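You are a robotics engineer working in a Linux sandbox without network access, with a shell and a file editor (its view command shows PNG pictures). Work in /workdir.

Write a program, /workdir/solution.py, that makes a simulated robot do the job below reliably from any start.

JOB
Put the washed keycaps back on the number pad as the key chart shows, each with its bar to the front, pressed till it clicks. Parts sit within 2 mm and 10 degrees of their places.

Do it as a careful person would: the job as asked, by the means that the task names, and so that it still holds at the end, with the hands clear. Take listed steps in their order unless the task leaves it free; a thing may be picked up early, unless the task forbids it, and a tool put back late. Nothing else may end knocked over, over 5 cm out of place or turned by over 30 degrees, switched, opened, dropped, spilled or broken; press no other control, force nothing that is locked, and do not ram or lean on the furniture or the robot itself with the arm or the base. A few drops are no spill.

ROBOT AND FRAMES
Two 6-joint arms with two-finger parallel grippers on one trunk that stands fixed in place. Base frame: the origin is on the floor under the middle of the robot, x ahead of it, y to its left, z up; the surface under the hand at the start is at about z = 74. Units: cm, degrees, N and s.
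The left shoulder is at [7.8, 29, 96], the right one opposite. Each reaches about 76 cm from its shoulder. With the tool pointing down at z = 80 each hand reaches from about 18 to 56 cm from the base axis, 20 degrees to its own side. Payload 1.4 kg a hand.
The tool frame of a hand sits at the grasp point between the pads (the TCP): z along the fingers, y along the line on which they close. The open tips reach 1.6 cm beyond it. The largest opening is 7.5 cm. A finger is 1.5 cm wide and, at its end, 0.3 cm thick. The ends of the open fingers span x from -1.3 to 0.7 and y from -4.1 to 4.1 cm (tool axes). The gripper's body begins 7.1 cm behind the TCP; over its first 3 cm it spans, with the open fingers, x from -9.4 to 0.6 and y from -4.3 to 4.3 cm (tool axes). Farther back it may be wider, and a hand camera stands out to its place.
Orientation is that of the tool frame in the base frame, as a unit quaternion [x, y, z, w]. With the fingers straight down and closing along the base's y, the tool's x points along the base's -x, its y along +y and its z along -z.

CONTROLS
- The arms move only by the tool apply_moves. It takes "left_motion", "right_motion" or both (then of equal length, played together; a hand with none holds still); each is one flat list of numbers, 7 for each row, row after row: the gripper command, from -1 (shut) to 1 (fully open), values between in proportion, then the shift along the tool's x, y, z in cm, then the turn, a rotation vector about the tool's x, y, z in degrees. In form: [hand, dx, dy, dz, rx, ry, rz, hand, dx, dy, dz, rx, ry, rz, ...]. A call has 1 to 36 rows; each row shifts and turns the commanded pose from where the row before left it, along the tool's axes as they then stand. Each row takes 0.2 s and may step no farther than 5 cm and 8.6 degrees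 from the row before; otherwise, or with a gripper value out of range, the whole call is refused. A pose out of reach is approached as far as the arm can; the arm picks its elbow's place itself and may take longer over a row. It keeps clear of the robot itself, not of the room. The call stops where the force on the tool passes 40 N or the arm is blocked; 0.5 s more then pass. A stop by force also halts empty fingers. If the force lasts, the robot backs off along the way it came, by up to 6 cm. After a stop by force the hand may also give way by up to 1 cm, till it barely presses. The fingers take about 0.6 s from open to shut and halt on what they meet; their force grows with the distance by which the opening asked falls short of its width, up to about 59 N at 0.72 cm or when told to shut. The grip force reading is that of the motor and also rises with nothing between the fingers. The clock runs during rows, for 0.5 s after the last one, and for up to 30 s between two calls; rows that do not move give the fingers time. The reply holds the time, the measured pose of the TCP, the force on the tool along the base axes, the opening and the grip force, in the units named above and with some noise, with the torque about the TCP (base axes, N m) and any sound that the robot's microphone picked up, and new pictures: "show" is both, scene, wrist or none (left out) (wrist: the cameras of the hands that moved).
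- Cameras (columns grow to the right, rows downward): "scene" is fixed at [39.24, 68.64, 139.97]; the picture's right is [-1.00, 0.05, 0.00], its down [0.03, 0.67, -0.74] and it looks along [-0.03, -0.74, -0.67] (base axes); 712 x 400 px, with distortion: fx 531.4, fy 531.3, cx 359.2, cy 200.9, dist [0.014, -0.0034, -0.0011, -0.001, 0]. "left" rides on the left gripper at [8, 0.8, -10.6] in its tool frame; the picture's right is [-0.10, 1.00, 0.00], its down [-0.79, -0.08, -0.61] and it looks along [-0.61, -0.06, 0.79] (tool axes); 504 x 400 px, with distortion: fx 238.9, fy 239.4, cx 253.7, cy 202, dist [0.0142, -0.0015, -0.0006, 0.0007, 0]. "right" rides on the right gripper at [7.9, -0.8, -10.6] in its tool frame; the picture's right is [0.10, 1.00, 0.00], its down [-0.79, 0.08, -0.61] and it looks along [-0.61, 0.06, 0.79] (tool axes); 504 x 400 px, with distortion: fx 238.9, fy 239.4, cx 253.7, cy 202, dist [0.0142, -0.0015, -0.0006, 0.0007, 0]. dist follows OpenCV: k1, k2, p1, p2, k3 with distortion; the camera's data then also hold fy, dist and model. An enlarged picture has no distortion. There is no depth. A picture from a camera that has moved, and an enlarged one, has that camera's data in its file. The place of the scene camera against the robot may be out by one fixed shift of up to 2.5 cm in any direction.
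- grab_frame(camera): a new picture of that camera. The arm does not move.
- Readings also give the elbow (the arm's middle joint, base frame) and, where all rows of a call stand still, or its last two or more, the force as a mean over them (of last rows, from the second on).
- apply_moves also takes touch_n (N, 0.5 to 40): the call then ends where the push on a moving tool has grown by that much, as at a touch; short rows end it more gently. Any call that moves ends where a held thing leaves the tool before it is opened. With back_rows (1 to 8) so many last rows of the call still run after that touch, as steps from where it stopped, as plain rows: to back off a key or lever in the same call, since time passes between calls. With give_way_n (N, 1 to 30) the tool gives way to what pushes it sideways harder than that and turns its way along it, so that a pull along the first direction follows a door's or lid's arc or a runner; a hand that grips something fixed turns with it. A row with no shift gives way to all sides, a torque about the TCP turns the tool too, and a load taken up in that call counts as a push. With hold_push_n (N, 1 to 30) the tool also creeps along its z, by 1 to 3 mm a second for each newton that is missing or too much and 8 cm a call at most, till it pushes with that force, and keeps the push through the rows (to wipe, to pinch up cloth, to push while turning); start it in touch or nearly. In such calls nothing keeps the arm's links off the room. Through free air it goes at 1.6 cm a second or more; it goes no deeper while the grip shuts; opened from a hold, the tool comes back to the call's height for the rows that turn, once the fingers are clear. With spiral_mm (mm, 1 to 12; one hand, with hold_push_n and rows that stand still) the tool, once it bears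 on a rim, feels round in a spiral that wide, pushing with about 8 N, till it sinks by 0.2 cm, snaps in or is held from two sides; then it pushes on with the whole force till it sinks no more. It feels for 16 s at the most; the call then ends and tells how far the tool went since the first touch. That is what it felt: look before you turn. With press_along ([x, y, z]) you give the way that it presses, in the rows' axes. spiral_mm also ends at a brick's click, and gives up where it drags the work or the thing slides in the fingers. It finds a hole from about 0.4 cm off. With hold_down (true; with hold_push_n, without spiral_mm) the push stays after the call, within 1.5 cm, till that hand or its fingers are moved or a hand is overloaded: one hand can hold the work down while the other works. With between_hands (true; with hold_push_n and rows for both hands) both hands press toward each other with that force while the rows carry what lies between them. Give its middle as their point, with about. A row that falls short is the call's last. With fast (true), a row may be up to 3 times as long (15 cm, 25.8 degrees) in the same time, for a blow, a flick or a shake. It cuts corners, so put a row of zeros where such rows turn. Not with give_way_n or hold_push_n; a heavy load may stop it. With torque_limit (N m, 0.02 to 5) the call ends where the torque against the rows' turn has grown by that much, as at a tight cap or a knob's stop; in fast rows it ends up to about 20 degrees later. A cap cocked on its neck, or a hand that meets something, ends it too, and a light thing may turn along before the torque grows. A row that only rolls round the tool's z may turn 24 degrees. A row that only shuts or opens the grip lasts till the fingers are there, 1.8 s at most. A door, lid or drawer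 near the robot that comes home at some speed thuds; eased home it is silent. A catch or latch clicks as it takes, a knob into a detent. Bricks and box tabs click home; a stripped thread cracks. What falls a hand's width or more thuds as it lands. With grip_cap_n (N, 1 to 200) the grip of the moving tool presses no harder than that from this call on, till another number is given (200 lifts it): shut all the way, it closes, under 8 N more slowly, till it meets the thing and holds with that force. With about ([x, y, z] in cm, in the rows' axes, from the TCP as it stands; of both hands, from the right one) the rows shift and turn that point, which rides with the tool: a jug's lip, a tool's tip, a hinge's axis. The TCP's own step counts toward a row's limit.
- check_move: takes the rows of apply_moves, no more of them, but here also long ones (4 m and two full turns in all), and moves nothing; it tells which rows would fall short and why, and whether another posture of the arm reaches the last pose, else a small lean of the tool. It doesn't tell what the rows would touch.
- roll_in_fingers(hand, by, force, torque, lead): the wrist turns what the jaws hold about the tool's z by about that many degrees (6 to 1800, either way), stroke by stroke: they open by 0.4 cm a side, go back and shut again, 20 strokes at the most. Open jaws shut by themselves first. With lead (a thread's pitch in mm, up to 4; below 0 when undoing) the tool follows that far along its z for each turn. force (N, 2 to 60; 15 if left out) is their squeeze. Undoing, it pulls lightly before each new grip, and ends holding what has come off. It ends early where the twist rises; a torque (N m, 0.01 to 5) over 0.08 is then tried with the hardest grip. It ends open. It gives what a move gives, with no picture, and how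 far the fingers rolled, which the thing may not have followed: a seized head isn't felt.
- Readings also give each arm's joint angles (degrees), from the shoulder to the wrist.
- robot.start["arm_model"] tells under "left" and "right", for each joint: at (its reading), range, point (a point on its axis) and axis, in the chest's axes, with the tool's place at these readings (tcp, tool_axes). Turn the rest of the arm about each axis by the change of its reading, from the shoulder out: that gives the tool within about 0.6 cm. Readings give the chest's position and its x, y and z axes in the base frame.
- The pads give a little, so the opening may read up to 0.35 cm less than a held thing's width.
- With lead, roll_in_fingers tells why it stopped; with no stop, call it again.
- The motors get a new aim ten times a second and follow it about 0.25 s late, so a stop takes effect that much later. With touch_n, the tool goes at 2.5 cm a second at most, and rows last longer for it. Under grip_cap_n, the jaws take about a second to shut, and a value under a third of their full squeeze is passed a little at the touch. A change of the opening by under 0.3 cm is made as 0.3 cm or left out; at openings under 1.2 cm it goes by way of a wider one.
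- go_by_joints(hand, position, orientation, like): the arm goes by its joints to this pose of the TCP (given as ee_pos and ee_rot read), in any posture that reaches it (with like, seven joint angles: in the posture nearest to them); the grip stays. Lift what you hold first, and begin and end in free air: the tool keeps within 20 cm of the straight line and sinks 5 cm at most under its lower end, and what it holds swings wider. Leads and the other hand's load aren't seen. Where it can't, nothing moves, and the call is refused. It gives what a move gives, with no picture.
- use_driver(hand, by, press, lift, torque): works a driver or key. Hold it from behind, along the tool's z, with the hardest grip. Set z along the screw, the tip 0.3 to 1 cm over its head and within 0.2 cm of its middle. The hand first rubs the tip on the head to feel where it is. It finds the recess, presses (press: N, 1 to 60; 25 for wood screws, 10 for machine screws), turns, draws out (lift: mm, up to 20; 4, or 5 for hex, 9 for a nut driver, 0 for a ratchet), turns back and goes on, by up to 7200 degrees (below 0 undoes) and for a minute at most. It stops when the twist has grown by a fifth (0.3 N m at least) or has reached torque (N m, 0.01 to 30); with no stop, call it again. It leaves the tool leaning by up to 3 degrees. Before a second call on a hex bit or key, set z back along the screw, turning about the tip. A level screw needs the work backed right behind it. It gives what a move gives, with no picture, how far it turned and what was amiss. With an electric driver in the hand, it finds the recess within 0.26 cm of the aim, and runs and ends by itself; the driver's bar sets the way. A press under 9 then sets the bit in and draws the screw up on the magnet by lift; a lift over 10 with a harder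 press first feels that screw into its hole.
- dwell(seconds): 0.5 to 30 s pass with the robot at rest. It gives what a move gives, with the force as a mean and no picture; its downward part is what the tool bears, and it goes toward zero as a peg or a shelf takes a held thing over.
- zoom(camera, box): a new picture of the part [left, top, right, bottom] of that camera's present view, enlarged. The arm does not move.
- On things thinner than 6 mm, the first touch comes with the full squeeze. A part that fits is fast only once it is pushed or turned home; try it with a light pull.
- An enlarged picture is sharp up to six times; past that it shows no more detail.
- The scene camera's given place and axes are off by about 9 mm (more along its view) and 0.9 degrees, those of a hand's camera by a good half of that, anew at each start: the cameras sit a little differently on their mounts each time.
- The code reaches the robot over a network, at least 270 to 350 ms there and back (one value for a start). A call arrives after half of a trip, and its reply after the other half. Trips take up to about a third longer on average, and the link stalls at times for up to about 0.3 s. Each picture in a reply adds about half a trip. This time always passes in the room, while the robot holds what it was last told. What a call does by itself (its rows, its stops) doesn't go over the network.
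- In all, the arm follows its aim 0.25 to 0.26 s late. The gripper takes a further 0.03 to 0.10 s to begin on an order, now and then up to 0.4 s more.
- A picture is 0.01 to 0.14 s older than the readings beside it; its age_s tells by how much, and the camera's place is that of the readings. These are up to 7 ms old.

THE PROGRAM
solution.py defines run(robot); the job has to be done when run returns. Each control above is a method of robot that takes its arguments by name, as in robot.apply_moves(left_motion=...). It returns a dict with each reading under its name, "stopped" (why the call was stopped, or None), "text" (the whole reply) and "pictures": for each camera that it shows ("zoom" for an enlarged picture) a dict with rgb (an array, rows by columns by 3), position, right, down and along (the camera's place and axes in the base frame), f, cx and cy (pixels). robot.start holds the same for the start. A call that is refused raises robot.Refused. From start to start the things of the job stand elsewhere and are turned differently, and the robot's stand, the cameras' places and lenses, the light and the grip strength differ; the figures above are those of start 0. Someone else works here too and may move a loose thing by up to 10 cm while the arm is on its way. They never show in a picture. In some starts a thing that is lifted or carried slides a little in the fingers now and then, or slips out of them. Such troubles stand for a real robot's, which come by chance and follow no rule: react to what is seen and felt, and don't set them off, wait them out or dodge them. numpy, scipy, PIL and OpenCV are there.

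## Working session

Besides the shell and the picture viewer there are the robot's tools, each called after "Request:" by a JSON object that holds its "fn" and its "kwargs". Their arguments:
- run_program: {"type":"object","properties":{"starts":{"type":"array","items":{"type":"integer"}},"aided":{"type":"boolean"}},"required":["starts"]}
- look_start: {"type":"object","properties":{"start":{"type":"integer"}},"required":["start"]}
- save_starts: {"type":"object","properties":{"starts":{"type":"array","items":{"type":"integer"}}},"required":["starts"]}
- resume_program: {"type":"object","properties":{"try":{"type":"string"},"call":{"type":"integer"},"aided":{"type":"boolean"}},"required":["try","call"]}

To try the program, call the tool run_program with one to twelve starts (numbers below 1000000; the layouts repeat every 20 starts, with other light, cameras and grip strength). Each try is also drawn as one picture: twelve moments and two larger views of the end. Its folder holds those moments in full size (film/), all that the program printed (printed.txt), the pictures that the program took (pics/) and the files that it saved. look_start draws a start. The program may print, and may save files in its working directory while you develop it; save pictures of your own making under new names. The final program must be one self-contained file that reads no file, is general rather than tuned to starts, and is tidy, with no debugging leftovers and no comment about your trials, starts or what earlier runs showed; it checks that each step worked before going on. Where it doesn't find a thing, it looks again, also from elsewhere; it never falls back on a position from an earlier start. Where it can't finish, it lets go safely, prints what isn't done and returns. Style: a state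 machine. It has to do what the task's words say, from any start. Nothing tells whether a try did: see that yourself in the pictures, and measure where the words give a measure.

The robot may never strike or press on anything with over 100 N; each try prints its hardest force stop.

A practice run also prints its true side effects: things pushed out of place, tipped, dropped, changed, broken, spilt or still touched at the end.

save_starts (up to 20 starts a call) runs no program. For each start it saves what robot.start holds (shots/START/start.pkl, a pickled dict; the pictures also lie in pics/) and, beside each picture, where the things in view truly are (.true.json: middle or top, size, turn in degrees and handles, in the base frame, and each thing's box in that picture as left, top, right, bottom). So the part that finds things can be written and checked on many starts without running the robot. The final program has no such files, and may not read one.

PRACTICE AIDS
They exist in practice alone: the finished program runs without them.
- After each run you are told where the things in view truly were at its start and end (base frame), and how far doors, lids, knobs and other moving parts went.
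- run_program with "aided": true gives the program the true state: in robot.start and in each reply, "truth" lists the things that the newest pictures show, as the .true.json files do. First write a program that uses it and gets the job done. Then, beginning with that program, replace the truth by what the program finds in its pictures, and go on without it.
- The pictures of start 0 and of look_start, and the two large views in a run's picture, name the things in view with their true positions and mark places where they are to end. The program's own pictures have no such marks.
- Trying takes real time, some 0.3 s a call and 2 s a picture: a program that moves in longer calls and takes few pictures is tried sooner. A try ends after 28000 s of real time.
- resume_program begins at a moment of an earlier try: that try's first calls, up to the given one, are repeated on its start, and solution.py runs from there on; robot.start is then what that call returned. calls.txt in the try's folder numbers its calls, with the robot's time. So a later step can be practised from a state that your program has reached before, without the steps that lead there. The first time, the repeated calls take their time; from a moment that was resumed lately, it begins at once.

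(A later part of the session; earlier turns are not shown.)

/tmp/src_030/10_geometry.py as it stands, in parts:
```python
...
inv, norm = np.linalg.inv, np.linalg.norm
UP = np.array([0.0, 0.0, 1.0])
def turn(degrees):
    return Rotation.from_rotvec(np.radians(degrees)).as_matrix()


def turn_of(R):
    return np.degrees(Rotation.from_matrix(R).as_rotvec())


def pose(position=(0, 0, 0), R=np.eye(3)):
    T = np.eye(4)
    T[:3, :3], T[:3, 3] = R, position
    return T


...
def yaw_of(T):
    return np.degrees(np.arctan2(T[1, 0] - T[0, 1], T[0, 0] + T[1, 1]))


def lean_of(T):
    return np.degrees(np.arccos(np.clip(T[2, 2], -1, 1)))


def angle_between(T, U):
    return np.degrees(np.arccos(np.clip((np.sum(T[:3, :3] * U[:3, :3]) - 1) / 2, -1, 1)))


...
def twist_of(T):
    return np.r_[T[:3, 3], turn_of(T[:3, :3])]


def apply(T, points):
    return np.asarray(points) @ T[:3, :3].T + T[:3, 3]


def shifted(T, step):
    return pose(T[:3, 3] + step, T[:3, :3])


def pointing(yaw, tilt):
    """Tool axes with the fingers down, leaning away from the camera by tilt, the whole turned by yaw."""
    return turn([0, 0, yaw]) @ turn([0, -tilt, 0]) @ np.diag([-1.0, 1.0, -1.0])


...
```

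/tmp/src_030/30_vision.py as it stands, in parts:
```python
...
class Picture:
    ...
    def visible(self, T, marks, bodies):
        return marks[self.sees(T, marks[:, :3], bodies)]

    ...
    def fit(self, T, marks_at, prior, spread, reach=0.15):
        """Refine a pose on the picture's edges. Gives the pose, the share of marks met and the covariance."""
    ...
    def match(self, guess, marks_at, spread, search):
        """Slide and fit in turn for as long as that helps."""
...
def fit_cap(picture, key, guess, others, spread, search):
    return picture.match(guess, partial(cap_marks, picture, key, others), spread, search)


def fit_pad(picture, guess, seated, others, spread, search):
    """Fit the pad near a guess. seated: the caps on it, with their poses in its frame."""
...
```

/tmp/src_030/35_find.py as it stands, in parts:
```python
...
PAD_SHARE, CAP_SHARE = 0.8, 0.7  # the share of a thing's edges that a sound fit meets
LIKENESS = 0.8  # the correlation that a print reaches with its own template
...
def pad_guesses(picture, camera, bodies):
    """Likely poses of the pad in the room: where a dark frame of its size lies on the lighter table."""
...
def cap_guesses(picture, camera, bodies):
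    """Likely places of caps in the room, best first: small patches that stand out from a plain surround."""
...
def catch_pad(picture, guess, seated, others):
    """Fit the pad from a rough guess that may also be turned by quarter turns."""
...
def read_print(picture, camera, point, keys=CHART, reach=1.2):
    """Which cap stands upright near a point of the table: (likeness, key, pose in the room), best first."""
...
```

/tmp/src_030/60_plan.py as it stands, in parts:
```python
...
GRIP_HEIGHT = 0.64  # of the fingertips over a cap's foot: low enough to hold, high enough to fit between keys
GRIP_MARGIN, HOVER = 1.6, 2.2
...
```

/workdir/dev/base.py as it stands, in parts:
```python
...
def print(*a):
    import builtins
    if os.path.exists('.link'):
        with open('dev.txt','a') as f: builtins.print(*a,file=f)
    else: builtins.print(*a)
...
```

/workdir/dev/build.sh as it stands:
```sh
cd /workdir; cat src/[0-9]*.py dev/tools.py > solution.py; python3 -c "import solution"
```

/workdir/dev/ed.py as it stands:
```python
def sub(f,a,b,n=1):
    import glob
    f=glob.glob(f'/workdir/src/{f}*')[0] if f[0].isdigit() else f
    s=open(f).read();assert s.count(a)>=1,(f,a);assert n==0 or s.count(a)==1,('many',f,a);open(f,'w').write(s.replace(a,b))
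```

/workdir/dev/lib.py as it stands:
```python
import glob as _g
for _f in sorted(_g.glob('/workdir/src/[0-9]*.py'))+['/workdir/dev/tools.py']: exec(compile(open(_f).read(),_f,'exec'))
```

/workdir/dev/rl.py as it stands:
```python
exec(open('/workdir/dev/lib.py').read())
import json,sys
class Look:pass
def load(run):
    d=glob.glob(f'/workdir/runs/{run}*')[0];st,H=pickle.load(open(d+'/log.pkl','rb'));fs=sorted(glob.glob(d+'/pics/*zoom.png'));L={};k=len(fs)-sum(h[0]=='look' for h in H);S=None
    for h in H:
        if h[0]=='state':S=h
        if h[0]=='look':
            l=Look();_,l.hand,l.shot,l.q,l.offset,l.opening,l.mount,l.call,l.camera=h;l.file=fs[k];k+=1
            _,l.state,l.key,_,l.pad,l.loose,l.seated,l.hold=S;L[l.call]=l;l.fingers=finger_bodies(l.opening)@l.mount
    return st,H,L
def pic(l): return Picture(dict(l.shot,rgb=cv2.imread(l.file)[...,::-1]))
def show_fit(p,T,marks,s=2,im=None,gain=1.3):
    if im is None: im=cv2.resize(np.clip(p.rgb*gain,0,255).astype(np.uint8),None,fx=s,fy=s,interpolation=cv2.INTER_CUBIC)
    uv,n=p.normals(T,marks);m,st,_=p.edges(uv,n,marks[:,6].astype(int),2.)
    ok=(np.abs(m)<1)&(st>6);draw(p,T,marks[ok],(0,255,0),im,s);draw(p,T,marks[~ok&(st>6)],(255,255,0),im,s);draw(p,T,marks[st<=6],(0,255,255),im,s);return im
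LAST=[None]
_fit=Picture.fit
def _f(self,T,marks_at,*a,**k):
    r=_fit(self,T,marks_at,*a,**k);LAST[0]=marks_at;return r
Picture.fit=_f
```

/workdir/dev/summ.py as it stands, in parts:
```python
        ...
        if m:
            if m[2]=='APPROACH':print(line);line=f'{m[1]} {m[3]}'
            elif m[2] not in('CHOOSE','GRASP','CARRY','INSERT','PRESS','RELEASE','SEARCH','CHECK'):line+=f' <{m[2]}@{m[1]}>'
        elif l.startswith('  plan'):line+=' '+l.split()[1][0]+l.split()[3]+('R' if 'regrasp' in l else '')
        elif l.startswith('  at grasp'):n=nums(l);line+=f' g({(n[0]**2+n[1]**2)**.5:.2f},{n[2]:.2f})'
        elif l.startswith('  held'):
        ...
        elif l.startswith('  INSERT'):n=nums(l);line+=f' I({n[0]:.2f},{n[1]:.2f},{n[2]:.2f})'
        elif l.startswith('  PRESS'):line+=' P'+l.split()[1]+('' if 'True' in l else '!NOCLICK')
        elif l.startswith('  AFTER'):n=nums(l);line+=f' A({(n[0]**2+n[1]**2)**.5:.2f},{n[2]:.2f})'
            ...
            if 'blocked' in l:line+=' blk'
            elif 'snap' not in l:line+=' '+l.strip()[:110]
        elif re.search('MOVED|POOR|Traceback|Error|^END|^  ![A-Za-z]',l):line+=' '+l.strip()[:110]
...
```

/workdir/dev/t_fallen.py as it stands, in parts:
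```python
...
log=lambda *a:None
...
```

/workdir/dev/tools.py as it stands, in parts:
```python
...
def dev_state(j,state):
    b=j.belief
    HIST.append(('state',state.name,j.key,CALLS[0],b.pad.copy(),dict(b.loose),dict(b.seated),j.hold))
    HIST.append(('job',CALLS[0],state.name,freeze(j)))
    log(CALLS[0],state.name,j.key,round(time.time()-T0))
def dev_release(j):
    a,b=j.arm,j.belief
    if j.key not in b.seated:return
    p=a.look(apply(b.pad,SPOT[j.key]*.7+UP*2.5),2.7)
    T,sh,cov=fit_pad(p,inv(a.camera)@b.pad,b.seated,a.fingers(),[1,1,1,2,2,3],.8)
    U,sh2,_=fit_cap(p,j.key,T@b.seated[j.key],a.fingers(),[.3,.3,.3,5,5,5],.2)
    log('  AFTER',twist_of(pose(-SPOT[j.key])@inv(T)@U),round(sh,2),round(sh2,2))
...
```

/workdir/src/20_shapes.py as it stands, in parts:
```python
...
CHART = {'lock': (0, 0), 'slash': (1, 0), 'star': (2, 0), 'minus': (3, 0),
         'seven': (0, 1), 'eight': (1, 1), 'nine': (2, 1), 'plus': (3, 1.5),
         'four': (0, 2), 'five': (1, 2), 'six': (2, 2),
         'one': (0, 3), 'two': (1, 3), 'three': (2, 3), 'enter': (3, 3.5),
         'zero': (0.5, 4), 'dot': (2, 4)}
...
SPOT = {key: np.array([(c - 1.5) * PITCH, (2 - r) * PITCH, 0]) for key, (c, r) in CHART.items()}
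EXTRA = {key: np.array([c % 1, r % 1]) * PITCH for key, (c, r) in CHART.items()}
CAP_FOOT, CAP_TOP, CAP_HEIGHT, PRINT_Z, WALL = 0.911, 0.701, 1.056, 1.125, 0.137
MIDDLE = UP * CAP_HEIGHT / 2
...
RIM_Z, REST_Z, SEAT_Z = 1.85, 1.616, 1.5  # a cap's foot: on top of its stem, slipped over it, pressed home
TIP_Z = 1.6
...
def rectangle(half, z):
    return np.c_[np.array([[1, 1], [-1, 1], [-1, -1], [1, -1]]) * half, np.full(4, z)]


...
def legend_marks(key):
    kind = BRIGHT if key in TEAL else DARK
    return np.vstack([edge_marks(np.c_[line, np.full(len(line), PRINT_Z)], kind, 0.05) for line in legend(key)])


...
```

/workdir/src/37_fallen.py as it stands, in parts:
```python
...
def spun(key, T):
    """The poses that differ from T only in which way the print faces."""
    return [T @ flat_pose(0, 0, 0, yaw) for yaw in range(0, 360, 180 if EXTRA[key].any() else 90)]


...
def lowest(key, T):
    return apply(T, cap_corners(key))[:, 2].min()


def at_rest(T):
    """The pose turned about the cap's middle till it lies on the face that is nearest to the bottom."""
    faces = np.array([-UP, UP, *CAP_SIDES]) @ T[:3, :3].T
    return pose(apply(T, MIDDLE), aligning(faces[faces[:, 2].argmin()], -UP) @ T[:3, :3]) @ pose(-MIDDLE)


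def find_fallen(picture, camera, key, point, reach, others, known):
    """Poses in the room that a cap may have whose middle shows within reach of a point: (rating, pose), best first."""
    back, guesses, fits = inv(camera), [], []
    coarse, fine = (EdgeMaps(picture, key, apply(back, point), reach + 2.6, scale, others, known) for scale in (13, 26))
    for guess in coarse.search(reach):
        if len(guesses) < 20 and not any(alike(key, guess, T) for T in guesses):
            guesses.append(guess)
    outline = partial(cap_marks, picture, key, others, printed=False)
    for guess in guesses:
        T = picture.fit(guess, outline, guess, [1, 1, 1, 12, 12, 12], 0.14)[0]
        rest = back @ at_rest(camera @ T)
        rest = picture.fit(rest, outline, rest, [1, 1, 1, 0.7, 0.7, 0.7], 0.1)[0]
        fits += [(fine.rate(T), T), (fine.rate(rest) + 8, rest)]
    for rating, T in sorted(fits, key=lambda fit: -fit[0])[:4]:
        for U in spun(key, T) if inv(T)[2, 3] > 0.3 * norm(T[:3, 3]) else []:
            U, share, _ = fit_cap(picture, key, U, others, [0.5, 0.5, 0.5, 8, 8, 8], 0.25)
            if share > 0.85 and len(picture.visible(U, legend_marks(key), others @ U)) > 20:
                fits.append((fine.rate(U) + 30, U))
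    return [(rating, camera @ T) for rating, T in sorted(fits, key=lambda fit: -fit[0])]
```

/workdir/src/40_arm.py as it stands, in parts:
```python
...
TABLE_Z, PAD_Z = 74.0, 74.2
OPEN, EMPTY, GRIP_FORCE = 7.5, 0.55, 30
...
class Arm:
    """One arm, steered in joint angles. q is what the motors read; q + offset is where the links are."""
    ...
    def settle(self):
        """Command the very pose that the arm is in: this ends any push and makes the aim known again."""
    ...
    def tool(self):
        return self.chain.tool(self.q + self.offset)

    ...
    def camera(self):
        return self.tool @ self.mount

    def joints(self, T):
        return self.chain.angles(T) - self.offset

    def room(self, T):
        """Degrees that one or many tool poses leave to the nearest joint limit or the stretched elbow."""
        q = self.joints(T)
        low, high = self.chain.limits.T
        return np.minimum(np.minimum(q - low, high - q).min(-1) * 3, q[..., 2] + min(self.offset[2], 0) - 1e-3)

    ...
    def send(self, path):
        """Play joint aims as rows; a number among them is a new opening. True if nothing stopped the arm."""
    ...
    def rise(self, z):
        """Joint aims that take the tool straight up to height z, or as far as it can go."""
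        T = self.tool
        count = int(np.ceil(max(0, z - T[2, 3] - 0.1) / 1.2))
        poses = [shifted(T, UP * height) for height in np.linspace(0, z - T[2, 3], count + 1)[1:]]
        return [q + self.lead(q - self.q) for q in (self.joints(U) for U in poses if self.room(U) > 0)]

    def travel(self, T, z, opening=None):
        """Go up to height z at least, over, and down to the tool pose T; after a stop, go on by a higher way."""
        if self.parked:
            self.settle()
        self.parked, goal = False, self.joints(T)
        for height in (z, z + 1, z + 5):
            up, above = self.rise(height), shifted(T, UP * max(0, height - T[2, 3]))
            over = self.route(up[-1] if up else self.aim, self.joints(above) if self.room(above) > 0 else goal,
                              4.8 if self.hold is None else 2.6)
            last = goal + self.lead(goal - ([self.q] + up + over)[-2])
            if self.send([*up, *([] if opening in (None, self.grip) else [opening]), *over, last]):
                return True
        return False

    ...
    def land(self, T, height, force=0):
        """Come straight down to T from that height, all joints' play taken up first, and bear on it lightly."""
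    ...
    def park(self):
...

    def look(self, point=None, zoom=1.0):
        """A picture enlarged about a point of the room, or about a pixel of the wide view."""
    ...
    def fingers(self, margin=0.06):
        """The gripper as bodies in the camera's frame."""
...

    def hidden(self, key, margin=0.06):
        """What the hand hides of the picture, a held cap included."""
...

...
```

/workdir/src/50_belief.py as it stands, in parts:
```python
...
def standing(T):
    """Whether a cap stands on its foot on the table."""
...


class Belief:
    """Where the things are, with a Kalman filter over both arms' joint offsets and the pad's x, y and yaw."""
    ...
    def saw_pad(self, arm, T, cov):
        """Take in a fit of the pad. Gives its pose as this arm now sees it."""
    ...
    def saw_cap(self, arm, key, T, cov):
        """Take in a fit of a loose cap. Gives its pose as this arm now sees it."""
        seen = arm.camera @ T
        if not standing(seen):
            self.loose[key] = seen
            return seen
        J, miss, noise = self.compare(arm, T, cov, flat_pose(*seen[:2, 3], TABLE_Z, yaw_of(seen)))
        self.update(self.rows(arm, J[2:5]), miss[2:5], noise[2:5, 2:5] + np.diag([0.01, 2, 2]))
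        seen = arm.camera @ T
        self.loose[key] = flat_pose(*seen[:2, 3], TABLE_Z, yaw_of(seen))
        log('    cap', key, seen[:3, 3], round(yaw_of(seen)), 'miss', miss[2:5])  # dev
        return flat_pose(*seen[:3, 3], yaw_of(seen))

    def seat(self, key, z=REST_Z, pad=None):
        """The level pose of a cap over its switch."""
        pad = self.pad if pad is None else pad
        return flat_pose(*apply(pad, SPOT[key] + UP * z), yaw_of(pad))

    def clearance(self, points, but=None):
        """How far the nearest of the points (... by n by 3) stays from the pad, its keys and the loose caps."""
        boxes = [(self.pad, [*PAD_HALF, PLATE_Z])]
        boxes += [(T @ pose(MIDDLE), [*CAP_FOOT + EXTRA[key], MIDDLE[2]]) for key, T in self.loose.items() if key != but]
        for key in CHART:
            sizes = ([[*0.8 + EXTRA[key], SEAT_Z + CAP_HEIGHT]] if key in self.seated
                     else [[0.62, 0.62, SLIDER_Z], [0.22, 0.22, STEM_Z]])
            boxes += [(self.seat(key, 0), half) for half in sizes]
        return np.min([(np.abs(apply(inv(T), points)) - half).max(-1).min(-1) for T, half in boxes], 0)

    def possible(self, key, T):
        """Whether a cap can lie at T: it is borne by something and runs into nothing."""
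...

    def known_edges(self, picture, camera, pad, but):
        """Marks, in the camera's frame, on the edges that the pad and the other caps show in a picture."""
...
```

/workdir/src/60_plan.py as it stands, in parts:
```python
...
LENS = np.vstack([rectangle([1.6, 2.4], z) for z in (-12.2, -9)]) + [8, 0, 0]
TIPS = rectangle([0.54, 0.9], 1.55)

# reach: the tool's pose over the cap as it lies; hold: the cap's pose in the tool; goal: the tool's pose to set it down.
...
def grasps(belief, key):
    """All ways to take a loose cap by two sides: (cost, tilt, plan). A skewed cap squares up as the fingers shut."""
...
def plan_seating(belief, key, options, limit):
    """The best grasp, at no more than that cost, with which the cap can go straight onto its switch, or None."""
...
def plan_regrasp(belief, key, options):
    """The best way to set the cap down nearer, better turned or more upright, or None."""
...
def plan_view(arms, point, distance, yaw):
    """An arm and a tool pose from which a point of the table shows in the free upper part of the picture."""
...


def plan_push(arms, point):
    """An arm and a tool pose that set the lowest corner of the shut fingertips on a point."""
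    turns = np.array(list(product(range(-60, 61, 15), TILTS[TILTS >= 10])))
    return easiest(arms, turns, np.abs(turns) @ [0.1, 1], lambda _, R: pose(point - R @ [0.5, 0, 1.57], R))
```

```bash
cd /workdir; python3 - <<'E'
exec(open('dev/ed.py').read())
sub('40',"""        self.parked, goal = False, self.joints(T)
        for height in (z, z + 1, z + 5):
""","""        self.parked, goal, grip = False, self.joints(T), self.grip
        for height in (z, z + 1, z + 5):
            self.grip = grip
""")
sub('40',"""opening in (None, self.grip) else""","""opening in (None, grip) else""")
sub('37',"""def find_fallen(""","""def on_table(key, T):
    return shifted(T, UP * (TABLE_Z - lowest(key, T)))


def find_fallen(""")
sub('50',"""            self.loose[key] = seen
            return seen
""","""            self.loose[key] = on_table(key, seen) if lowest(key, seen) < TABLE_Z + 0.6 else seen
            return seen
""")
sub('50',"""    def clearance(self""","""    def on_stem(self, key):
        \"\"\"Whether a loose cap sits on its own switch the right way round.\"\"\"
        T, seat = self.loose[key], self.seat(key)
        return angle_between(T, seat) < 15 and np.all(np.abs(T - seat)[:3, 3] < [0.3, 0.3, 0.45])

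    def missing(self):
        return [key for key in CHART if key not in self.seated and key not in self.loose]

    def clearance(self""")
sub('50',"""    def seat(self, key""","""    def seat(self, key""")
E
cat > src/65_look.py <<'E'


# ---------------------------------------------------------------- looking

CARRY_Z = PAD_Z + RIM_Z + HOVER + GRIP_HEIGHT + TIP_Z
NEAR, FAR = 22, 29  # distances from which the table is viewed


class Lookout:
    """The arms, what is known, and the ways of finding out more. arm and key are the ones at work."""

    def __init__(self, robot):
        self.arms = [Arm(robot, hand) for hand in ('left', 'right')]
        self.belief = Belief(self.arms)
        self.arm, self.key = self.arms[0], None

    def use(self, arm):
        for other in self.arms:
            if other is not arm:
                other.park()
        self.arm = arm
        return arm

    def view(self, point, distance, yaw=0, arms=None):
        """Bring a camera over a point of the table. True if one got there."""
        arm, T = plan_view(arms or self.arms, np.r_[point[:2], TABLE_Z], distance, yaw)
        return arm is not None and self.use(arm).travel(T, CARRY_Z, OPEN if arm.hold is None else None)

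    def frame(self, point, width):
        """A picture that is about that wide at a point of the room."""
        return self.arm.look(point, np.clip(2.1 * norm(point - self.arm.camera[:3, 3]) / width, 1, 6))

    def wanted(self):
        """The caps being looked for: the one at work, or all unknown ones before the work begins."""
        return [key for key in self.belief.missing() if self.key in (None, key)]

    def spot_pad(self):
        """Look for the pad anywhere in view. True if it was found."""
        arm, belief = self.arm, self.belief
        guesses = pad_guesses(arm.look(), arm.camera, arm.hidden(self.key, 0.25))[:2]
        for guess in guesses + [belief.pad] * (self.key is not None):
            picture = self.frame(guess[:3, 3], 21)
            T, share, cov = catch_pad(picture, inv(arm.camera) @ guess, belief.seated, arm.hidden(self.key))
            log('  spot_pad', (arm.camera @ T)[:3, 3], round(yaw_of(arm.camera @ T)), round(share, 2))  # dev
            if self.credible(T, share):
                belief.saw_pad(arm, T, cov)
                return True
        return False

    def credible(self, T, share):
        """Whether a fit of the pad can be trusted; it takes less where it agrees with what is known."""
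        seen, known = self.arm.camera @ T, self.belief.pad
        agrees = norm((seen - known)[:2, 3]) < 0.7 and angle_between(seen, known) < 6
        return share > (0.6 if agrees else PAD_SHARE) and lean_of(seen) < 10

    def track_pad(self, picture, seated=None):
        """Fit the pad near where it should be. Gives its pose as the arm sees it, or None."""
        arm, belief, fits = self.arm, self.belief, []
        guess = inv(arm.camera) @ belief.pad
        for search, depth in ((0.6, 0), (1.5, 0), (1.5, 0.7), (1.5, -0.7)):
            fits.append(fit_pad(picture, shifted(guess, UP * depth), seated or belief.seated, arm.hidden(self.key),
                                [1, 1, 1, 2, 2, 3], search))
            if fits[-1][1] > PAD_SHARE:
                break
        T, share, cov = max(fits, key=lambda fit: fit[1])
        log('  pad', round(share, 2))  # dev
        return belief.saw_pad(arm, T, cov) if self.credible(T, share) else None

    def read_cap(self, picture, point, reach):
        """Note the cap that stands near a point of the table. Gives its name and its pose as seen, or two Nones."""
        arm = self.arm
        (likeness, key, guess), *rest = read_print(picture, arm.camera, point, reach=reach)
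        log('  read', key, round(float(likeness), 2), rest[0][1], round(float(rest[0][0]), 2))  # dev
        if likeness > LIKENESS and key not in self.belief.seated:
            T, share, cov = fit_cap(picture, key, inv(arm.camera) @ guess, arm.fingers(), [1, 1, 1, 3, 3, 8], 0.1)
            if share > CAP_SHARE and standing(arm.camera @ T):
                return key, self.belief.saw_cap(arm, key, T, cov)
            log('  POOR cap fit', share)  # dev
        return None, None

    def fallen_near(self, picture, point, reach, pad):
        """The rating and the pose of the best shape near a point that could be the cap at work."""
        arm, belief = self.arm, self.belief
        known = belief.known_edges(picture, arm.camera, pad, self.key)
        fits = find_fallen(picture, arm.camera, self.key, point, reach, arm.fingers(), known)
        rating, T = next((fit for fit in fits if belief.possible(self.key, fit[1])), (0, None))
        log('  fallen', round(rating), '' if T is None else (apply(T, MIDDLE), round(lean_of(T))))  # dev
        return rating / (1.3 if EXTRA[self.key].any() else 1), T

    def spot_cap(self, point, reach):
        """Look closely at a point. Gives the name of the cap there, its pose as seen, and whether its print was read."""
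        arm, belief = self.arm, self.belief
        raised = point[2] > TABLE_Z + 1.5
        picture = self.frame(point, 10 if raised else 8.4)
        key, T = (None, None) if raised else self.read_cap(picture, point, reach)
        if key or self.key not in belief.missing():
            return key, T, key is not None
        pad = self.track_pad(picture) if raised else None
        rating, T = self.fallen_near(picture, point, reach + 0.5, belief.pad if pad is None else pad)
        if rating < FALLEN_RATING:
            return None, None, False
        key, upright = self.read_cap(picture, T[:3, 3], 0.6) if standing(T) else (None, None)
        if key:
            return key, upright, True
        return self.key, belief.saw_cap(arm, self.key, inv(arm.camera) @ T, np.eye(6)), False

    def scan(self, hint=None):
        """Look closely at the things in view that are not yet known, those nearest to a hint first."""
        arm, blanks = self.arm, 0
        points = cap_guesses(arm.look(), arm.camera, arm.hidden(self.key, 0.25))
        for point in points if hint is None else sorted(points, key=lambda point: norm((point - hint)[:2])):
            if self.wanted() and blanks < 3 and self.belief.clearance(point[None]) > 0.8:
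                blanks += self.spot_cap(point, 1.2)[0] is None

    def comb(self, point):
        """Go over the surroundings of a point patch by patch, for a cap that lies on or against something."""
        middle = np.r_[point[:2], TABLE_Z + 1.5]
        picture = self.frame(middle, 21)
        patches = [middle + self.belief.pad[:3, :2] @ step for step in product((-5.4, 0, 5.4), repeat=2)]
        found = [self.fallen_near(picture, patch, 3.1, self.belief.pad) for patch in patches]
        for rating, T in sorted(found, key=lambda each: -each[0])[:3]:
            if self.wanted() and rating > 0.7 * FALLEN_RATING:
                self.spot_cap(apply(T, MIDDLE), 1.0)

    def follow_cap(self, cap):
        """Fit a standing cap anew from close by. Gives its pose as the arm now sees it."""
        arm = self.arm
        picture = arm.look(apply(cap, UP * 0.6), 4.5)
        T, share, cov = fit_cap(picture, self.key, inv(arm.camera) @ cap, arm.fingers(), [1, 1, 1, 3, 3, 5], 0.5)
        log('  follow', round(share, 2))  # dev
        return self.belief.saw_cap(arm, self.key, T, cov) if share > CAP_SHARE else cap

    def see_held(self, zoom):
        """Fit the held cap and the pad in one picture. Gives whether the cap showed, and the pad's pose or None."""
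        arm = self.arm
        cap = (arm.tool @ arm.hold)[:3, 3]
        toward = apply(self.belief.pad, UP * 2) - cap
        picture = arm.look(cap + toward * min(0.5, 1.6 / norm(toward)), zoom)
        for search in (0.5, 1.0):
            T, share, _ = fit_cap(picture, self.key, inv(arm.mount) @ arm.hold, arm.fingers(), [0.4, 0.4, 0.4, 8, 8, 5], search)
            log('  held', twist_of(inv(self.plan.hold) @ arm.mount @ T), round(share, 2), arm.opening)  # dev
            if share > CAP_SHARE:
                arm.hold = arm.mount @ T
                return True, self.track_pad(picture)
        return False, None

    def shows_print(self, picture, key, seat):
        """Whether a cap's print shows at a pose on the pad."""
        def marks_at(T):
            return picture.visible(T, legend_marks(key), self.arm.fingers() @ T)

        guess = inv(self.arm.camera) @ seat
        T, share, _ = picture.match(guess, marks_at, [0.15, 0.15, 0.03, 1, 1, 5], 0.15)
        log('  print', key, twist_of(inv(guess) @ T), round(share, 2))  # dev
        return share > 0.75 and norm((T - guess)[:3, 3]) < 0.3
E
cat > src/70_job.py <<'E'


# ---------------------------------------------------------------- the job

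PRESS_FORCES = (17, 22, 26, 32)
MAX_PICKS, MAX_LANDINGS, MAX_FAULTS = 15, 8, 6


class State(Enum):
    CALIBRATE = auto()
    FIND_PAD = auto()
    SEARCH = auto()
    CHOOSE = auto()
    APPROACH = auto()
    GRASP = auto()
    CARRY = auto()
    INSERT = auto()
    PRESS = auto()
    PUT_ASIDE = auto()
    SET_DOWN = auto()
    RELEASE = auto()
    PUSH = auto()
    LOST = auto()
    RECOVER = auto()
    INSPECT = auto()
    FINISH = auto()
    DONE = auto()


class Job(Lookout):
    """The state machine: each state is the method of that name, and gives the next state."""

    def __init__(self, robot):
        super().__init__(robot)
        self.robot, self.plan, self.target = robot, None, None
        self.views, self.last_seen, self.tries = [], {}, Counter()
        self.trim, self.landings, self.press_force = np.zeros(3), 0, PRESS_FORCES[0]
        self.clicked, self.checked, self.unread = set(), set(), set()
        self.faults, self.quitting = 0, False

    def run(self):
        state = State.CALIBRATE
        while state is not State.DONE and self.faults < 2 * MAX_FAULTS:
            dev_state(self, state)  # dev
            try:
                state = getattr(self, state.name.lower())()
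            except Dropped:
                print(f'The cap "{self.key}" slipped out of the fingers.')
                self.last_seen[self.key] = (self.arm.tool @ self.arm.hold)[:3, 3]
                log('  !Dropped', self.last_seen[self.key])  # dev
                self.arm.hold, state = None, State.LOST
            except (self.robot.Refused, ValueError, cv2.error) as fault:
                dev_fault()  # dev
                print(f'{state.name} failed: {fault}')
                self.faults, state = self.faults + 1, State.RECOVER
        self.report()

    def report(self):
        seated = self.belief.seated
        left = {'not on the pad': [key for key in CHART if key not in seated],
                'on the pad, but no click was heard': [key for key in seated if key not in self.clicked],
                'clicked, but not seen in place afterwards': [key for key in self.clicked if key not in self.checked]}
        for what, keys in left.items():
            if keys:
                print(f'Not done, {what}: {", ".join(keys)}.')
        if not any(left.values()):
            print('All caps have clicked home and were seen in their places.')
        log('  !Report', left)  # dev

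    def again(self, what, limit):
        """Count one more try of something with the cap at work; False once there have been too many."""
        self.tries[what, self.key] += 1
        return self.tries[what, self.key] <= limit

    def table_views(self):
        y = self.belief.pad[1, 3]
        points = (37, y - 12), (58, y - 16), (37, y + 14), (57, y + 20), (47, y + 26), (46, y - 24), (64, y), (32, y)
        return [(point, FAR, 0) for point in points]

    def urgency(self, key):
        """Caps that lie on the pad or have fallen come first, then the farthest keys; those that keep failing wait."""
        cap, seat = self.belief.loose[key], self.belief.seat(key)
        return -(self.tries['pick', key] // 8), cap[2, 3] > PAD_Z + 1.3, not standing(cap), seat[0, 3] - 0.1 * seat[1, 3]

    def offset_from_seat(self, pad):
        """The shift and turn of the held cap from the foot of its switch."""
        return twist_of(pose(-SPOT[self.key]) @ inv(pad) @ self.arm.tool @ self.arm.hold)

    def seatable(self):
        """Whether the cap can go onto its switch as it is held now."""
        tips = apply(inv(self.arm.hold), TIPS)
        goal = self.belief.seat(self.key) @ inv(self.arm.hold)
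        log('  grip', round(tips[:, 2].min(), 2), tips[:, :2].mean(0), round(self.arm.room(shifted(goal, UP * HOVER))))  # dev
        return tips[:, 2].min() > 0.3 and norm(tips[:, :2].mean(0)) < 0.75 and self.arm.room(shifted(goal, UP * HOVER)) > 0

    def press_home(self):
        """Press harder and harder till the cap clicks. True if it did."""
        for force in PRESS_FORCES:
            if force >= self.press_force and self.arm.press(force):
                self.press_force = min(force, PRESS_FORCES[-2])
                self.clicked.add(self.key)
                break
        log('  PRESS', force, self.key in self.clicked)  # dev
        return self.key in self.clicked

    def note_seated(self):
        self.belief.loose.pop(self.key, None)
        self.belief.seated[self.key] = pose(SPOT[self.key] + UP * SEAT_Z)

    # ---- states

    def calibrate(self):
        for arm in self.arms:
            arm.settle()
            arm.park()
            for x, y in ((34, 36), (36, 26), (30, 20)):
                if arm.calibrate():
                    break
                arm.travel(pose([x, y * arm.side, 90], pointing(0, 0)), 86)
        return State.FIND_PAD

    def find_pad(self):
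        holding, found = self.arm.hold is not None, False
        for point in (self.belief.pad[:2, 3], (50, 18), (50, -8), (40, 5), (56, 5)):
            for arm in [self.arm] if holding else self.arms:
                if self.view(point, FAR, arms=[arm]):
                    found |= self.spot_pad()
                    if self.key is None and found:
                        self.scan()
            if found:
                self.views = self.table_views()
                return State.CARRY if holding else State.SEARCH
        print('The number pad was not found.')
        self.quitting = True
        return State.PUT_ASIDE if holding else State.FINISH

    def search(self):
        if not self.wanted() or not self.views:
            return State.CHOOSE
        point, distance, yaw = self.views.pop(0)
        if self.view(point, distance, yaw):
            if distance == NEAR and norm(point[:2] - self.belief.pad[:2, 3]) < 10:
                self.spot_pad()
            self.scan(self.last_seen.get(self.key))
            if distance == NEAR and self.wanted():
                self.comb(point)
        return State.SEARCH

    def lost(self):
        pad = self.belief.pad[:3, 3]
        point = self.last_seen.get(self.key, pad)
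        places = [point] if norm((point - pad)[:2]) < 3 else [point, pad]
        near = [(place, NEAR, yaw) for yaw in (0, 50, -50) for place in places]
        self.views = near[:len(places)] + [(point, FAR, 0)] + near[len(places):] + self.table_views()
        return State.SEARCH if self.again('search', 8) else State.CHOOSE

    def choose(self):
        belief = self.belief
        if self.quitting:
            return State.FINISH
        keys = [key for key in belief.loose if self.tries['pick', key] < MAX_PICKS]
        if not keys:
            for self.key in belief.missing():
                if self.again('last search', 2):
                    return State.LOST
            return State.INSPECT
        self.key = key = max(keys, key=self.urgency)
        self.again('pick', MAX_PICKS)
        if belief.on_stem(key) and self.again('push', 3):
            return State.PUSH
        options = grasps(belief, key)
        limit = 0 if key in self.unread else 70 + 40 * self.tries['set down', key]
        self.plan = plan_seating(belief, key, options, limit) or plan_regrasp(belief, key, options)
        return State.APPROACH if self.plan else State.CHOOSE

    def approach(self):
        plan, key, cap = self.plan, self.key, self.belief.loose[self.key]
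        log('  plan', plan.arm.hand, 'tilt', round(np.degrees(np.arcsin(-(cap @ plan.reach)[2, 0]))), 'regrasp' * (plan.goal is not None), round(lean_of(cap)), cap[:3, 3])  # dev
        if not self.use(plan.arm).travel(shifted(cap @ plan.reach, UP * HOVER), CARRY_Z, plan.opening):
            plan.arm.shunned.append(cap @ plan.reach)
            return State.CHOOSE
        self.last_seen[key] = middle = apply(self.belief.loose.pop(key), MIDDLE)
        name, seen, read = self.spot_cap(middle, 1.5)
        if name != key:
            plan.arm.shunned.append(cap @ plan.reach)
            return State.LOST
        if not read:
            seen = min(spun(key, seen), key=partial(angle_between, cap))
            if plan.goal is None and standing(seen):
                self.unread.add(key)
        if angle_between(seen, cap) > 20 or norm(apply(seen, MIDDLE) - middle) > 1.5 or (plan.goal is None and not read):
            log('  !Replan', round(angle_between(seen, cap)), apply(seen, MIDDLE) - middle)  # dev
            return State.CHOOSE
        spin = turn(turn_of(seen[:3, :3] @ cap[:3, :3].T) * UP)
        self.target = pose(apply(seen, MIDDLE), spin @ cap[:3, :3]) @ pose(-MIDDLE)
        return State.GRASP

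    def grasp(self):
        arm, plan = self.arm, self.plan
        for attempt in range(6):
            if not arm.land(self.target @ plan.reach, 1.0 if attempt else HOVER):
                continue
            if plan.goal is None or (standing(self.target) and self.key not in self.unread and attempt < 3):
                self.target = self.follow_cap(self.target)
            miss = apply(arm.tool, UP * TIP_Z) - apply(self.target @ plan.reach, UP * TIP_Z)
            log('  at grasp', miss)  # dev
            sideways = miss @ arm.tool[:3, 1]
            if norm(miss[:2] - sideways * arm.tool[:2, 1]) < 0.28 and abs(sideways) < 0.4 and -0.15 < miss[2] < 0.2:
                break
        arm.send([0, 0])
        log('  shut', arm.opening)  # dev
        if not -0.75 < arm.opening - plan.width < 0.2:
            log('  !Missed', arm.opening)  # dev
            arm.shunned.append(self.target @ plan.reach)
            return State.RELEASE
        arm.hold = plan.hold
        del self.belief.loose[self.key]
        return State.CARRY

    def carry(self):
        arm, goal = self.arm, self.plan.goal
        if goal is None:
            if not self.seatable():
                return State.PUT_ASIDE
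            goal = self.belief.seat(self.key, RIM_Z) @ inv(arm.hold)
        arm.travel(shifted(goal, UP * HOVER), np.clip(arm.tool[2, 3] + 2.5, CARRY_Z, CARRY_Z + 2))
        self.trim, self.landings = np.zeros(3), 0
        return State.INSERT if self.plan.goal is None else State.SET_DOWN

    def insert(self):
        arm, belief = self.arm, self.belief
        held, pad = self.see_held(3.2 if self.landings else 2.7)
        if held and pad is None and self.again('find pad', 2):
            return State.FIND_PAD
        if pad is not None and self.seatable():
            miss = self.offset_from_seat(pad)
            if self.landings:
                log('  INSERT', miss)  # dev
                if norm(miss[:2]) < 0.2 and miss[2] < 1.71:
                    return State.PRESS
                self.trim -= (0.5 if self.landings == 1 else 0.35) * pad[:3, :2] @ np.clip(miss[:2], -0.6, 0.6)
            if self.landings < MAX_LANDINGS:
                self.landings += 1
                arm.land(shifted(belief.seat(self.key, REST_Z, pad), self.trim) @ inv(arm.hold), 1.8, 3)
                return State.INSERT
        arm.shunned.append(belief.seat(self.key) @ inv(self.plan.hold))
        return State.PUT_ASIDE

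    def press(self):
        arm = self.arm
        hold, arm.hold = arm.hold, None
        if self.press_home():
            self.note_seated()
            return State.RELEASE
        arm.hold = hold
        _, pad = self.see_held(3.2)
        if pad is not None and norm(self.offset_from_seat(pad)[:3] - UP * REST_Z) > 0.3:
            return State.INSERT if self.again('press', 2) else State.PUT_ASIDE
        self.belief.loose[self.key] = self.belief.seat(self.key)
        return State.RELEASE

    def put_aside(self):
        self.arm.send([0])
        self.plan = plan_regrasp(self.belief, self.key, [(0, 0, self.plan._replace(hold=self.arm.hold))])
        return State.CARRY

    def set_down(self):
        arm, key, goal = self.arm, self.key, self.plan.goal
        arm.land(shifted(goal, -0.3 * UP), 1.8, 1)
        self.belief.loose[key] = on_table(key, at_rest(goal @ arm.hold))
        self.unread.discard(key)
        self.tries['set down', key] += lean_of(goal @ arm.hold) < 20
        return State.RELEASE

    def release(self):
        arm, key = self.arm, self.key
        among_keys = key in self.belief.seated or self.belief.loose[key][2, 3] > PAD_Z + 1.3
        arm.hold, opening, z = None, min(max(arm.opening, 1.3) + (0.5 if among_keys else 1.2), OPEN), arm.tool[2, 3] + 2
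        for _ in range(3):
            if arm.send([opening, opening, *arm.rise(z)]):
                break
        return State.CHOOSE

    def push(self):
        belief, key = self.belief, self.key
        top = apply(belief.seat(key), UP * CAP_HEIGHT)
        arm, T = plan_push(self.arms, top)
        if arm is None or not self.use(arm).travel(shifted(T, UP * HOVER), CARRY_Z, 0):
            return State.CHOOSE
        for attempt in range(6):
            picture = arm.look(top, 3)
            pad = self.track_pad(picture, belief.seated | {key: pose(SPOT[key] + UP * REST_Z)})
            if pad is None or not (attempt or self.shows_print(picture, key, belief.seat(key, REST_Z, pad))):
                arm.shunned.append(T)
                self.last_seen[key] = belief.loose.pop(key)[:3, 3]
                return State.LOST
            top = apply(belief.seat(key, REST_Z, pad), UP * CAP_HEIGHT)
            log('  !Poke', apply(arm.tool, POKE) - top)  # dev
            if attempt and norm((apply(arm.tool, POKE) - top)[:2]) < 0.2 + 0.03 * attempt:
                if self.press_home() or not self.again('full push', 1):
                    self.note_seated()
                break
            arm.land(pose(top - T[:3, :3] @ POKE, T[:3, :3]), 1.5, 3)
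        return State.CHOOSE

    def recover(self):
        self.quitting |= self.faults >= MAX_FAULTS
        self.arm.settle()
        if self.arm.hold is not None:
            return State.PUT_ASIDE
        return State.FIND_PAD if self.key is None and not self.quitting else State.CHOOSE

    def inspect(self):
        belief = self.belief
        for yaw in (0, 30, -30):
            if len(self.checked) < len(belief.seated) and self.view(belief.pad[:3, 3], NEAR - 3, yaw):
                picture = self.frame(apply(belief.pad, UP * 2), 15)
                pad = self.track_pad(picture)
                if pad is not None:
                    self.checked |= {key for key, T in belief.seated.items() if self.shows_print(picture, key, pad @ T)}
        return State.FINISH

    def finish(self):
        for arm in self.arms:
            arm.park()
        return State.DONE


def run(robot):
    Job(robot).run()
E
python3 - <<'E'
exec(open('/workdir/dev/ed.py').read())
sub('60',"TIPS = rectangle([0.54, 0.9], 1.55)\n","TIPS, POKE = rectangle([0.54, 0.9], 1.55), np.array([0.5, 0, 1.57])  # corners of the tips on a cap, and shut\n")
sub('60',"R @ [0.5, 0, 1.57], R)","R @ POKE, R)")
T='/workdir/dev/tools.py'
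sub(T,"dict(b.seated),j.hold))","dict(b.seated),j.arm.hold))")
sub(T,"def dev_release(j):","def dev_fault():\n    import traceback;log(traceback.format_exc())\ndef dev_release(j):")
S='/workdir/dev/summ.py'
sub(S,"if m[2]=='APPROACH':print","if m[2] in('APPROACH','PUSH'):print")
sub(S,"line=f'{m[1]} {m[3]}'","line=f'{m[1]} {m[3]}'+' PUSH'*(m[2]=='PUSH')")
sub(S,"'SEARCH','CHECK')","'SEARCH','SET_DOWN','FINISH')")
sub(S,"('R' if 'regrasp' in l else '')","('R'+(l.split()[5] if l.split()[5]!='0' else '') if 'regrasp' in l else '')")
sub(S,"        elif l.startswith('  PRESS')","        elif l.startswith('  fallen'):line+=' f'+l.split()[1]\n        elif l.startswith('  follow'):line+=f' follow{nums(l)[0]}'*(nums(l)[0]<.8)\n        elif l.startswith('  print'):line+=f' print-{l.split()[1]}{nums(l)[-1]}'*(nums(l)[-1]<.85)\n        elif l.startswith('  PRESS')")
sub(S,"elif 'snap' not in l:line+=' '+l.strip()[:110]","elif 'left the tool' in l:line+=' LEFT'\n            elif 'snap' not in l:line+=' '+l.strip()[9:110]")
E
bash dev/build.sh; cat > /tmp/t.py <<'E'
exec(open('/workdir/dev/t_fallen.py').read().split("for run,calls")[0])
E
python3 /tmp/t.py
```

```text
300 plus 180 100 [-0.15 -0.3  -0.13] 180
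301 nine 180 71 [-0.43 -0.28 -0.01] 179
302 six 103 33 [-0.2  -0.23 -0.33] 105
304 plus 180 102 [ 0.05 -0.31 -0.  ] 180
305 nine 180 66 [-0.19 -0.28 -0.07] 179
306 six 103 55 [-0.01 -0.22 -0.08] 102
pad 0.79 308 eight 138 56 [-0.32 -0.26 -0.13] 138
309 plus 180 108 [-0.2  -0.09 -0.12] 179
310 nine 180 68 [-0.45 -0.08 -0.11] 179
311 six 103 64 [-0.29  0.05 -0.19] 101
pad 0.76 313 eight 138 53 [-0.27 -0.5  -0.05] 137
pad 0.76 314 star 0 46 [-0.28 -0.64 -0.18] 1
pad 0.78 316 eight 138 35 [-0.11 -0.38  0.  ] 138
pad 0.68 317 star 0 44 [-0.08 -0.47 -0.13] 1
319 minus 180 70 [ 0.   -0.05 -0.19] 178
321 minus 180 70 [ 0.02 -0.34 -0.16] 179
```

```bash
cd /workdir; wc -l src/*; bash dev/build.sh; echo built
```

```text
    9 src/00_head.py
  125 src/10_geometry.py
  141 src/20_shapes.py
   65 src/25_legends.py
  183 src/30_vision.py
  117 src/35_find.py
  132 src/37_fallen.py
  206 src/40_arm.py
  113 src/50_belief.py
  156 src/60_plan.py
  155 src/65_look.py
  330 src/70_job.py
 1732 total
built
```

Request:
{"fn": "run_program", "kwargs": {"starts": [0,24]}}

```text
start 0: the program ran to its end; ended at 656 s after 346 calls; force stops 0; side effects: none; picture: runs/031_start0/film.png
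truly, at the start (base frame, cm): number pad middle [48.5, 5.0, 74.7], turned -90.0 degrees; lock keycap middle [39.6, 0.9, 74.5], turned -57.0 degrees; slash keycap middle [45.7, -8.4, 74.5], turned -91.0 degrees; star keycap middle [40.3, 17.8, 74.5], turned -68.0 degrees; minus keycap middle [36.8, 26.2, 74.5], turned -72.0 degrees; seven keycap middle [51.2, -6.4, 74.5], turned -27.0 degrees; eight keycap middle [58.1, 23.3, 74.5], turned -100.0 degrees; nine keycap middle [30.0, -7.2, 74.5], turned -62.0 degrees; plus keycap middle [34.1, 7.1, 74.5], turned -98.0 degrees; four keycap middle [55.6, 12.7, 74.5], turned -93.0 degrees; five keycap middle [54.7, -12.1, 74.5], turned -80.0 degrees; six keycap middle [38.9, -3.8, 74.5], turned -64.0 degrees; one keycap middle [55.8, -3.2, 74.5], turned -73.0 degrees; two keycap middle [45.5, -24.0, 74.5], turned -11.0 degrees; three keycap middle [53.9, 22.4, 74.5], turned -109.0 degrees; enter keycap middle [50.9, 27.0, 74.5], turned -128.0 degrees
truly, at the end (base frame, cm): number pad middle [47.8, 5.0, 74.7], turned -92.0 degrees; lock keycap middle [51.8, 7.7, 76.3], turned -93.0 degrees; slash keycap middle [51.7, 5.8, 76.3], turned -92.0 degrees; star keycap middle [51.6, 3.9, 76.3], turned -93.0 degrees; minus keycap middle [51.5, 1.9, 76.3], turned -90.0 degrees; seven keycap middle [49.9, 7.7, 76.3], turned -93.0 degrees; eight keycap middle [49.8, 5.8, 76.3], turned -92.0 degrees; nine keycap middle [49.7, 3.9, 76.3], turned -93.0 degrees; plus keycap middle [48.7, 2.1, 76.3], turned -92.0 degrees; four keycap middle [48.0, 7.8, 76.3], turned -93.0 degrees; five keycap middle [47.9, 5.9, 76.3], turned -92.0 degrees; six keycap middle [47.8, 4.0, 76.3], turned -92.0 degrees; one keycap middle [46.1, 7.9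, 76.3], turned -92.0 degrees; two keycap middle [46.0, 6.0, 76.3], turned -92.0 degrees; three keycap middle [45.9, 4.1, 76.3], turned -92.0 degrees; enter keycap middle [44.9, 2.2, 76.3], turned -93.0 degrees
The cap "four" slipped out of the fingers.
All caps have clicked home and were seen in their places.

start 24: the program ran to its end; ended at 561 s after 294 calls; force stops 0; side effects: none; picture: runs/031_start24/film.png
truly, at the start (base frame, cm): number pad middle [48.5, 15.0, 74.7], turned -90.0 degrees; lock keycap middle [38.1, 8.7, 74.5], turned -52.0 degrees; slash keycap middle [29.9, -6.3, 74.5], turned -79.0 degrees; star keycap middle [42.0, 27.5, 74.5], turned -43.0 degrees; minus keycap middle [53.9, 43.8, 74.5], turned -65.0 degrees; seven keycap middle [36.0, 3.3, 74.5], turned -114.0 degrees; eight keycap middle [56.0, 22.8, 74.5], turned -95.0 degrees; nine keycap middle [40.4, -3.3, 74.5], turned -83.0 degrees; plus keycap middle [32.6, 22.3, 74.5], turned -127.0 degrees; four keycap middle [49.0, 31.8, 74.5], turned -98.0 degrees; five keycap middle [44.3, 6.9, 74.5], turned -85.0 degrees; six keycap middle [48.5, 1.0, 74.5], turned -41.0 degrees; one keycap middle [49.6, 6.7, 74.5], turned -90.0 degrees; two keycap middle [53.7, -4.8, 74.5], turned -104.0 degrees; three keycap middle [54.9, 35.9, 74.5], turned -53.0 degrees; enter keycap middle [49.3, 36.4, 74.5], turned 3.0 degrees
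truly, at the end (base frame, cm): number pad middle [49.1, 14.4, 74.7], turned -91.0 degrees; lock keycap middle [53.0, 17.2, 76.3], turned -91.0 degrees; slash keycap middle [52.9, 15.3, 76.3], turned -91.0 degrees; star keycap middle [52.9, 13.4, 76.3], turned -91.0 degrees; minus keycap middle [52.8, 11.5, 76.3], turned -91.0 degrees; seven keycap middle [51.1, 17.3, 76.3], turned -92.0 degrees; eight keycap middle [51.0, 15.3, 76.3], turned -91.0 degrees; nine keycap middle [51.0, 13.4, 76.3], turned -92.0 degrees; plus keycap middle [50.0, 11.6, 76.3], turned -91.0 degrees; four keycap middle [49.1, 17.3, 76.3], turned -91.0 degrees; five keycap middle [49.1, 15.4, 76.3], turned -91.0 degrees; six keycap middle [49.1, 13.5, 76.3], turned -91.0 degrees; one keycap middle [47.2, 17.3, 76.3], turned -91.0 degrees; two keycap middle [47.2, 15.4, 76.3], turned -93.0 degrees; three keycap middle [47.2, 13.5, 76.3], turned -92.0 degrees; enter keycap middle [46.2, 11.6, 76.3], turned -93.0 degrees
All caps have clicked home and were seen in their places.
```

```bash
cd /workdir; python3 dev/summ.py 031
```

```text
== 031_start0
 <CALIBRATE@0> <FIND_PAD@6> PAD MOVED [ 0.99  1.26 -0.44 -0.77  3.05 90.83]
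78 minus l20 g(0.43,-0.22) g(0.25,-0.14) h0.14 I(-0.01,-0.00,1.59) P22
92 star l15 g(0.21,0.05) h-0.05 I(0.12,-0.32,1.82) I(-0.00,0.08,1.62) blk P32!NOCLICK
109 star PUSH !Poke [-0.31  0.15  1.47] !Poke [ 0.03 -0.03  0.09] P22
114 slash l20 g(0.09,-0.13) h0.14 I(0.00,-0.02,1.61) P22
125 lock l10 g(0.10,0.08) h-0.08 I(0.05,0.01,1.58) P22
136 nine l10 g(0.08,0.18) h-0.22 I(0.02,0.02,1.60) LEFT P22
148 eight l15 !Replan 3 [-0.48  1.45 -0.05]
150 eight l5 g(0.16,0.30) g(0.28,-0.21) g(0.14,-0.02) h0.38 <PUT_ASIDE@161>
165 eight l10 g(0.27,-0.23) g(0.22,-0.16) g(0.04,-0.06) h0.08 I(0.03,0.00,1.58) P22
180 seven l25 g(0.05,0.32) g(0.06,0.11) h-0.18 I(-0.01,-0.03,1.62) P22
193 plus l10 g(0.10,-0.18) g(0.09,-0.17) g(0.09,-0.02) h0.02 I(0.00,-0.00,1.60) P26
209 six l5 g(0.04,0.07) h-0.06 I(0.04,0.00,1.60) P26
220 five r25 g(0.07,0.05) h-0.03 I(-0.00,0.09,1.60) P26
233 four l-5 g(0.18,0.02) LEFT !Dropped [49.51  9.13 77.7 ] <LOST@242>
249 four l30 g(0.17,0.06) h-0.22 I(0.04,-0.00,1.62) P26
260 three l5 g(0.32,0.02) h0.00 I(0.01,-0.02,1.60) P26
271 two r20 g(0.34,-0.08) h0.14 I(0.00,0.06,1.60) P26
284 one r25 g(0.09,0.09) h-0.01 I(0.04,0.06,1.60) P26
295 enter l5 g(0.32,-0.10) h0.15 I(0.05,-0.02,1.62) P26
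308 dot l5 g(0.10,-0.07) h0.06 I(0.03,-0.03,1.61) P32
320 zero r15 g(0.22,-0.04) h0.04 I(-0.04,0.04,1.56) blk P32!NOCLICK
336 zero PUSH !Poke [-0.08 -0.39  2.3 ] !Poke [ 0.03 -0.01  0.09] P26 <INSPECT@343> !Report {'not on the pad': [], 'on the pad, but no click was heard': [], 'clicked, but not seen in place after END 346 521
== 031_start24
 <CALIBRATE@0> <FIND_PAD@6> PAD MOVED [ 1.56 -9.4   0.18  1.33  1.46 89.65]
59 minus l5 f-3 <LOST@61>
64 minus l30 g(0.16,-0.17) g(0.15,-0.13) h0.10 I(0.02,0.01,1.58) P17
77 star l5 g(0.29,-0.21) g(0.04,0.01) h0.00 I(-0.01,-0.03,1.63) P17
90 slash l5 g(0.06,-0.17) g(0.08,0.10) h-0.20 I(0.05,0.03,1.58) P17
103 lock l5 g(0.12,-0.12) h0.11 I(-0.00,0.04,1.59) P17
114 nine l5 g(0.11,0.04) h-0.04 I(0.03,0.03,1.60) P22
126 eight l5 g(0.22,0.10) h-0.13 I(0.02,0.01,1.60) P22
137 seven l5 g(0.13,-0.13) h0.13 I(0.02,-0.02,1.60) P22
148 plus l5 g(0.06,-0.28) g(0.15,-0.12) h0.13 I(0.21,0.04,1.76) I(0.04,-0.00,1.59) P22
163 six l5 g(0.32,0.43) g(0.11,-0.11) h0.11 I(-0.01,-0.00,1.60) P22
176 five l5 g(0.11,-0.04) h0.04 I(0.05,0.01,1.59) P22
187 four l5 g(0.31,-0.13) h0.09 I(0.04,0.00,1.59) P22
198 three l5 g(0.31,0.07) h-0.29 I(0.01,-0.02,1.61) P22
209 two l30 g(0.17,0.09) h-0.07 I(0.04,0.07,1.61) P22
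220 one l5 g(0.12,-0.21) g(0.20,0.10) h-0.13 I(0.05,0.01,1.61) P22
233 enter l5 g(0.11,-0.12) h-0.04 I(0.03,0.04,1.60) P26
245 dot l5 g(0.19,-0.40) g(0.22,-0.22) g(0.22,0.08) LEFT !Missed 0.0
256 dot l5 g(0.22,0.18) h-0.22 I(-0.07,-0.03,1.57) P26
267 zero r45R follow0.78 g(0.08,0.06)
277 zero l5 g(0.17,0.14) h-0.15 I(0.05,-0.00,1.60) P32 <INSPECT@291> !Report {'not on the pad': [], 'on the pad, but no click was heard': [], 'clicked, but not seen in place after END 294 451
```

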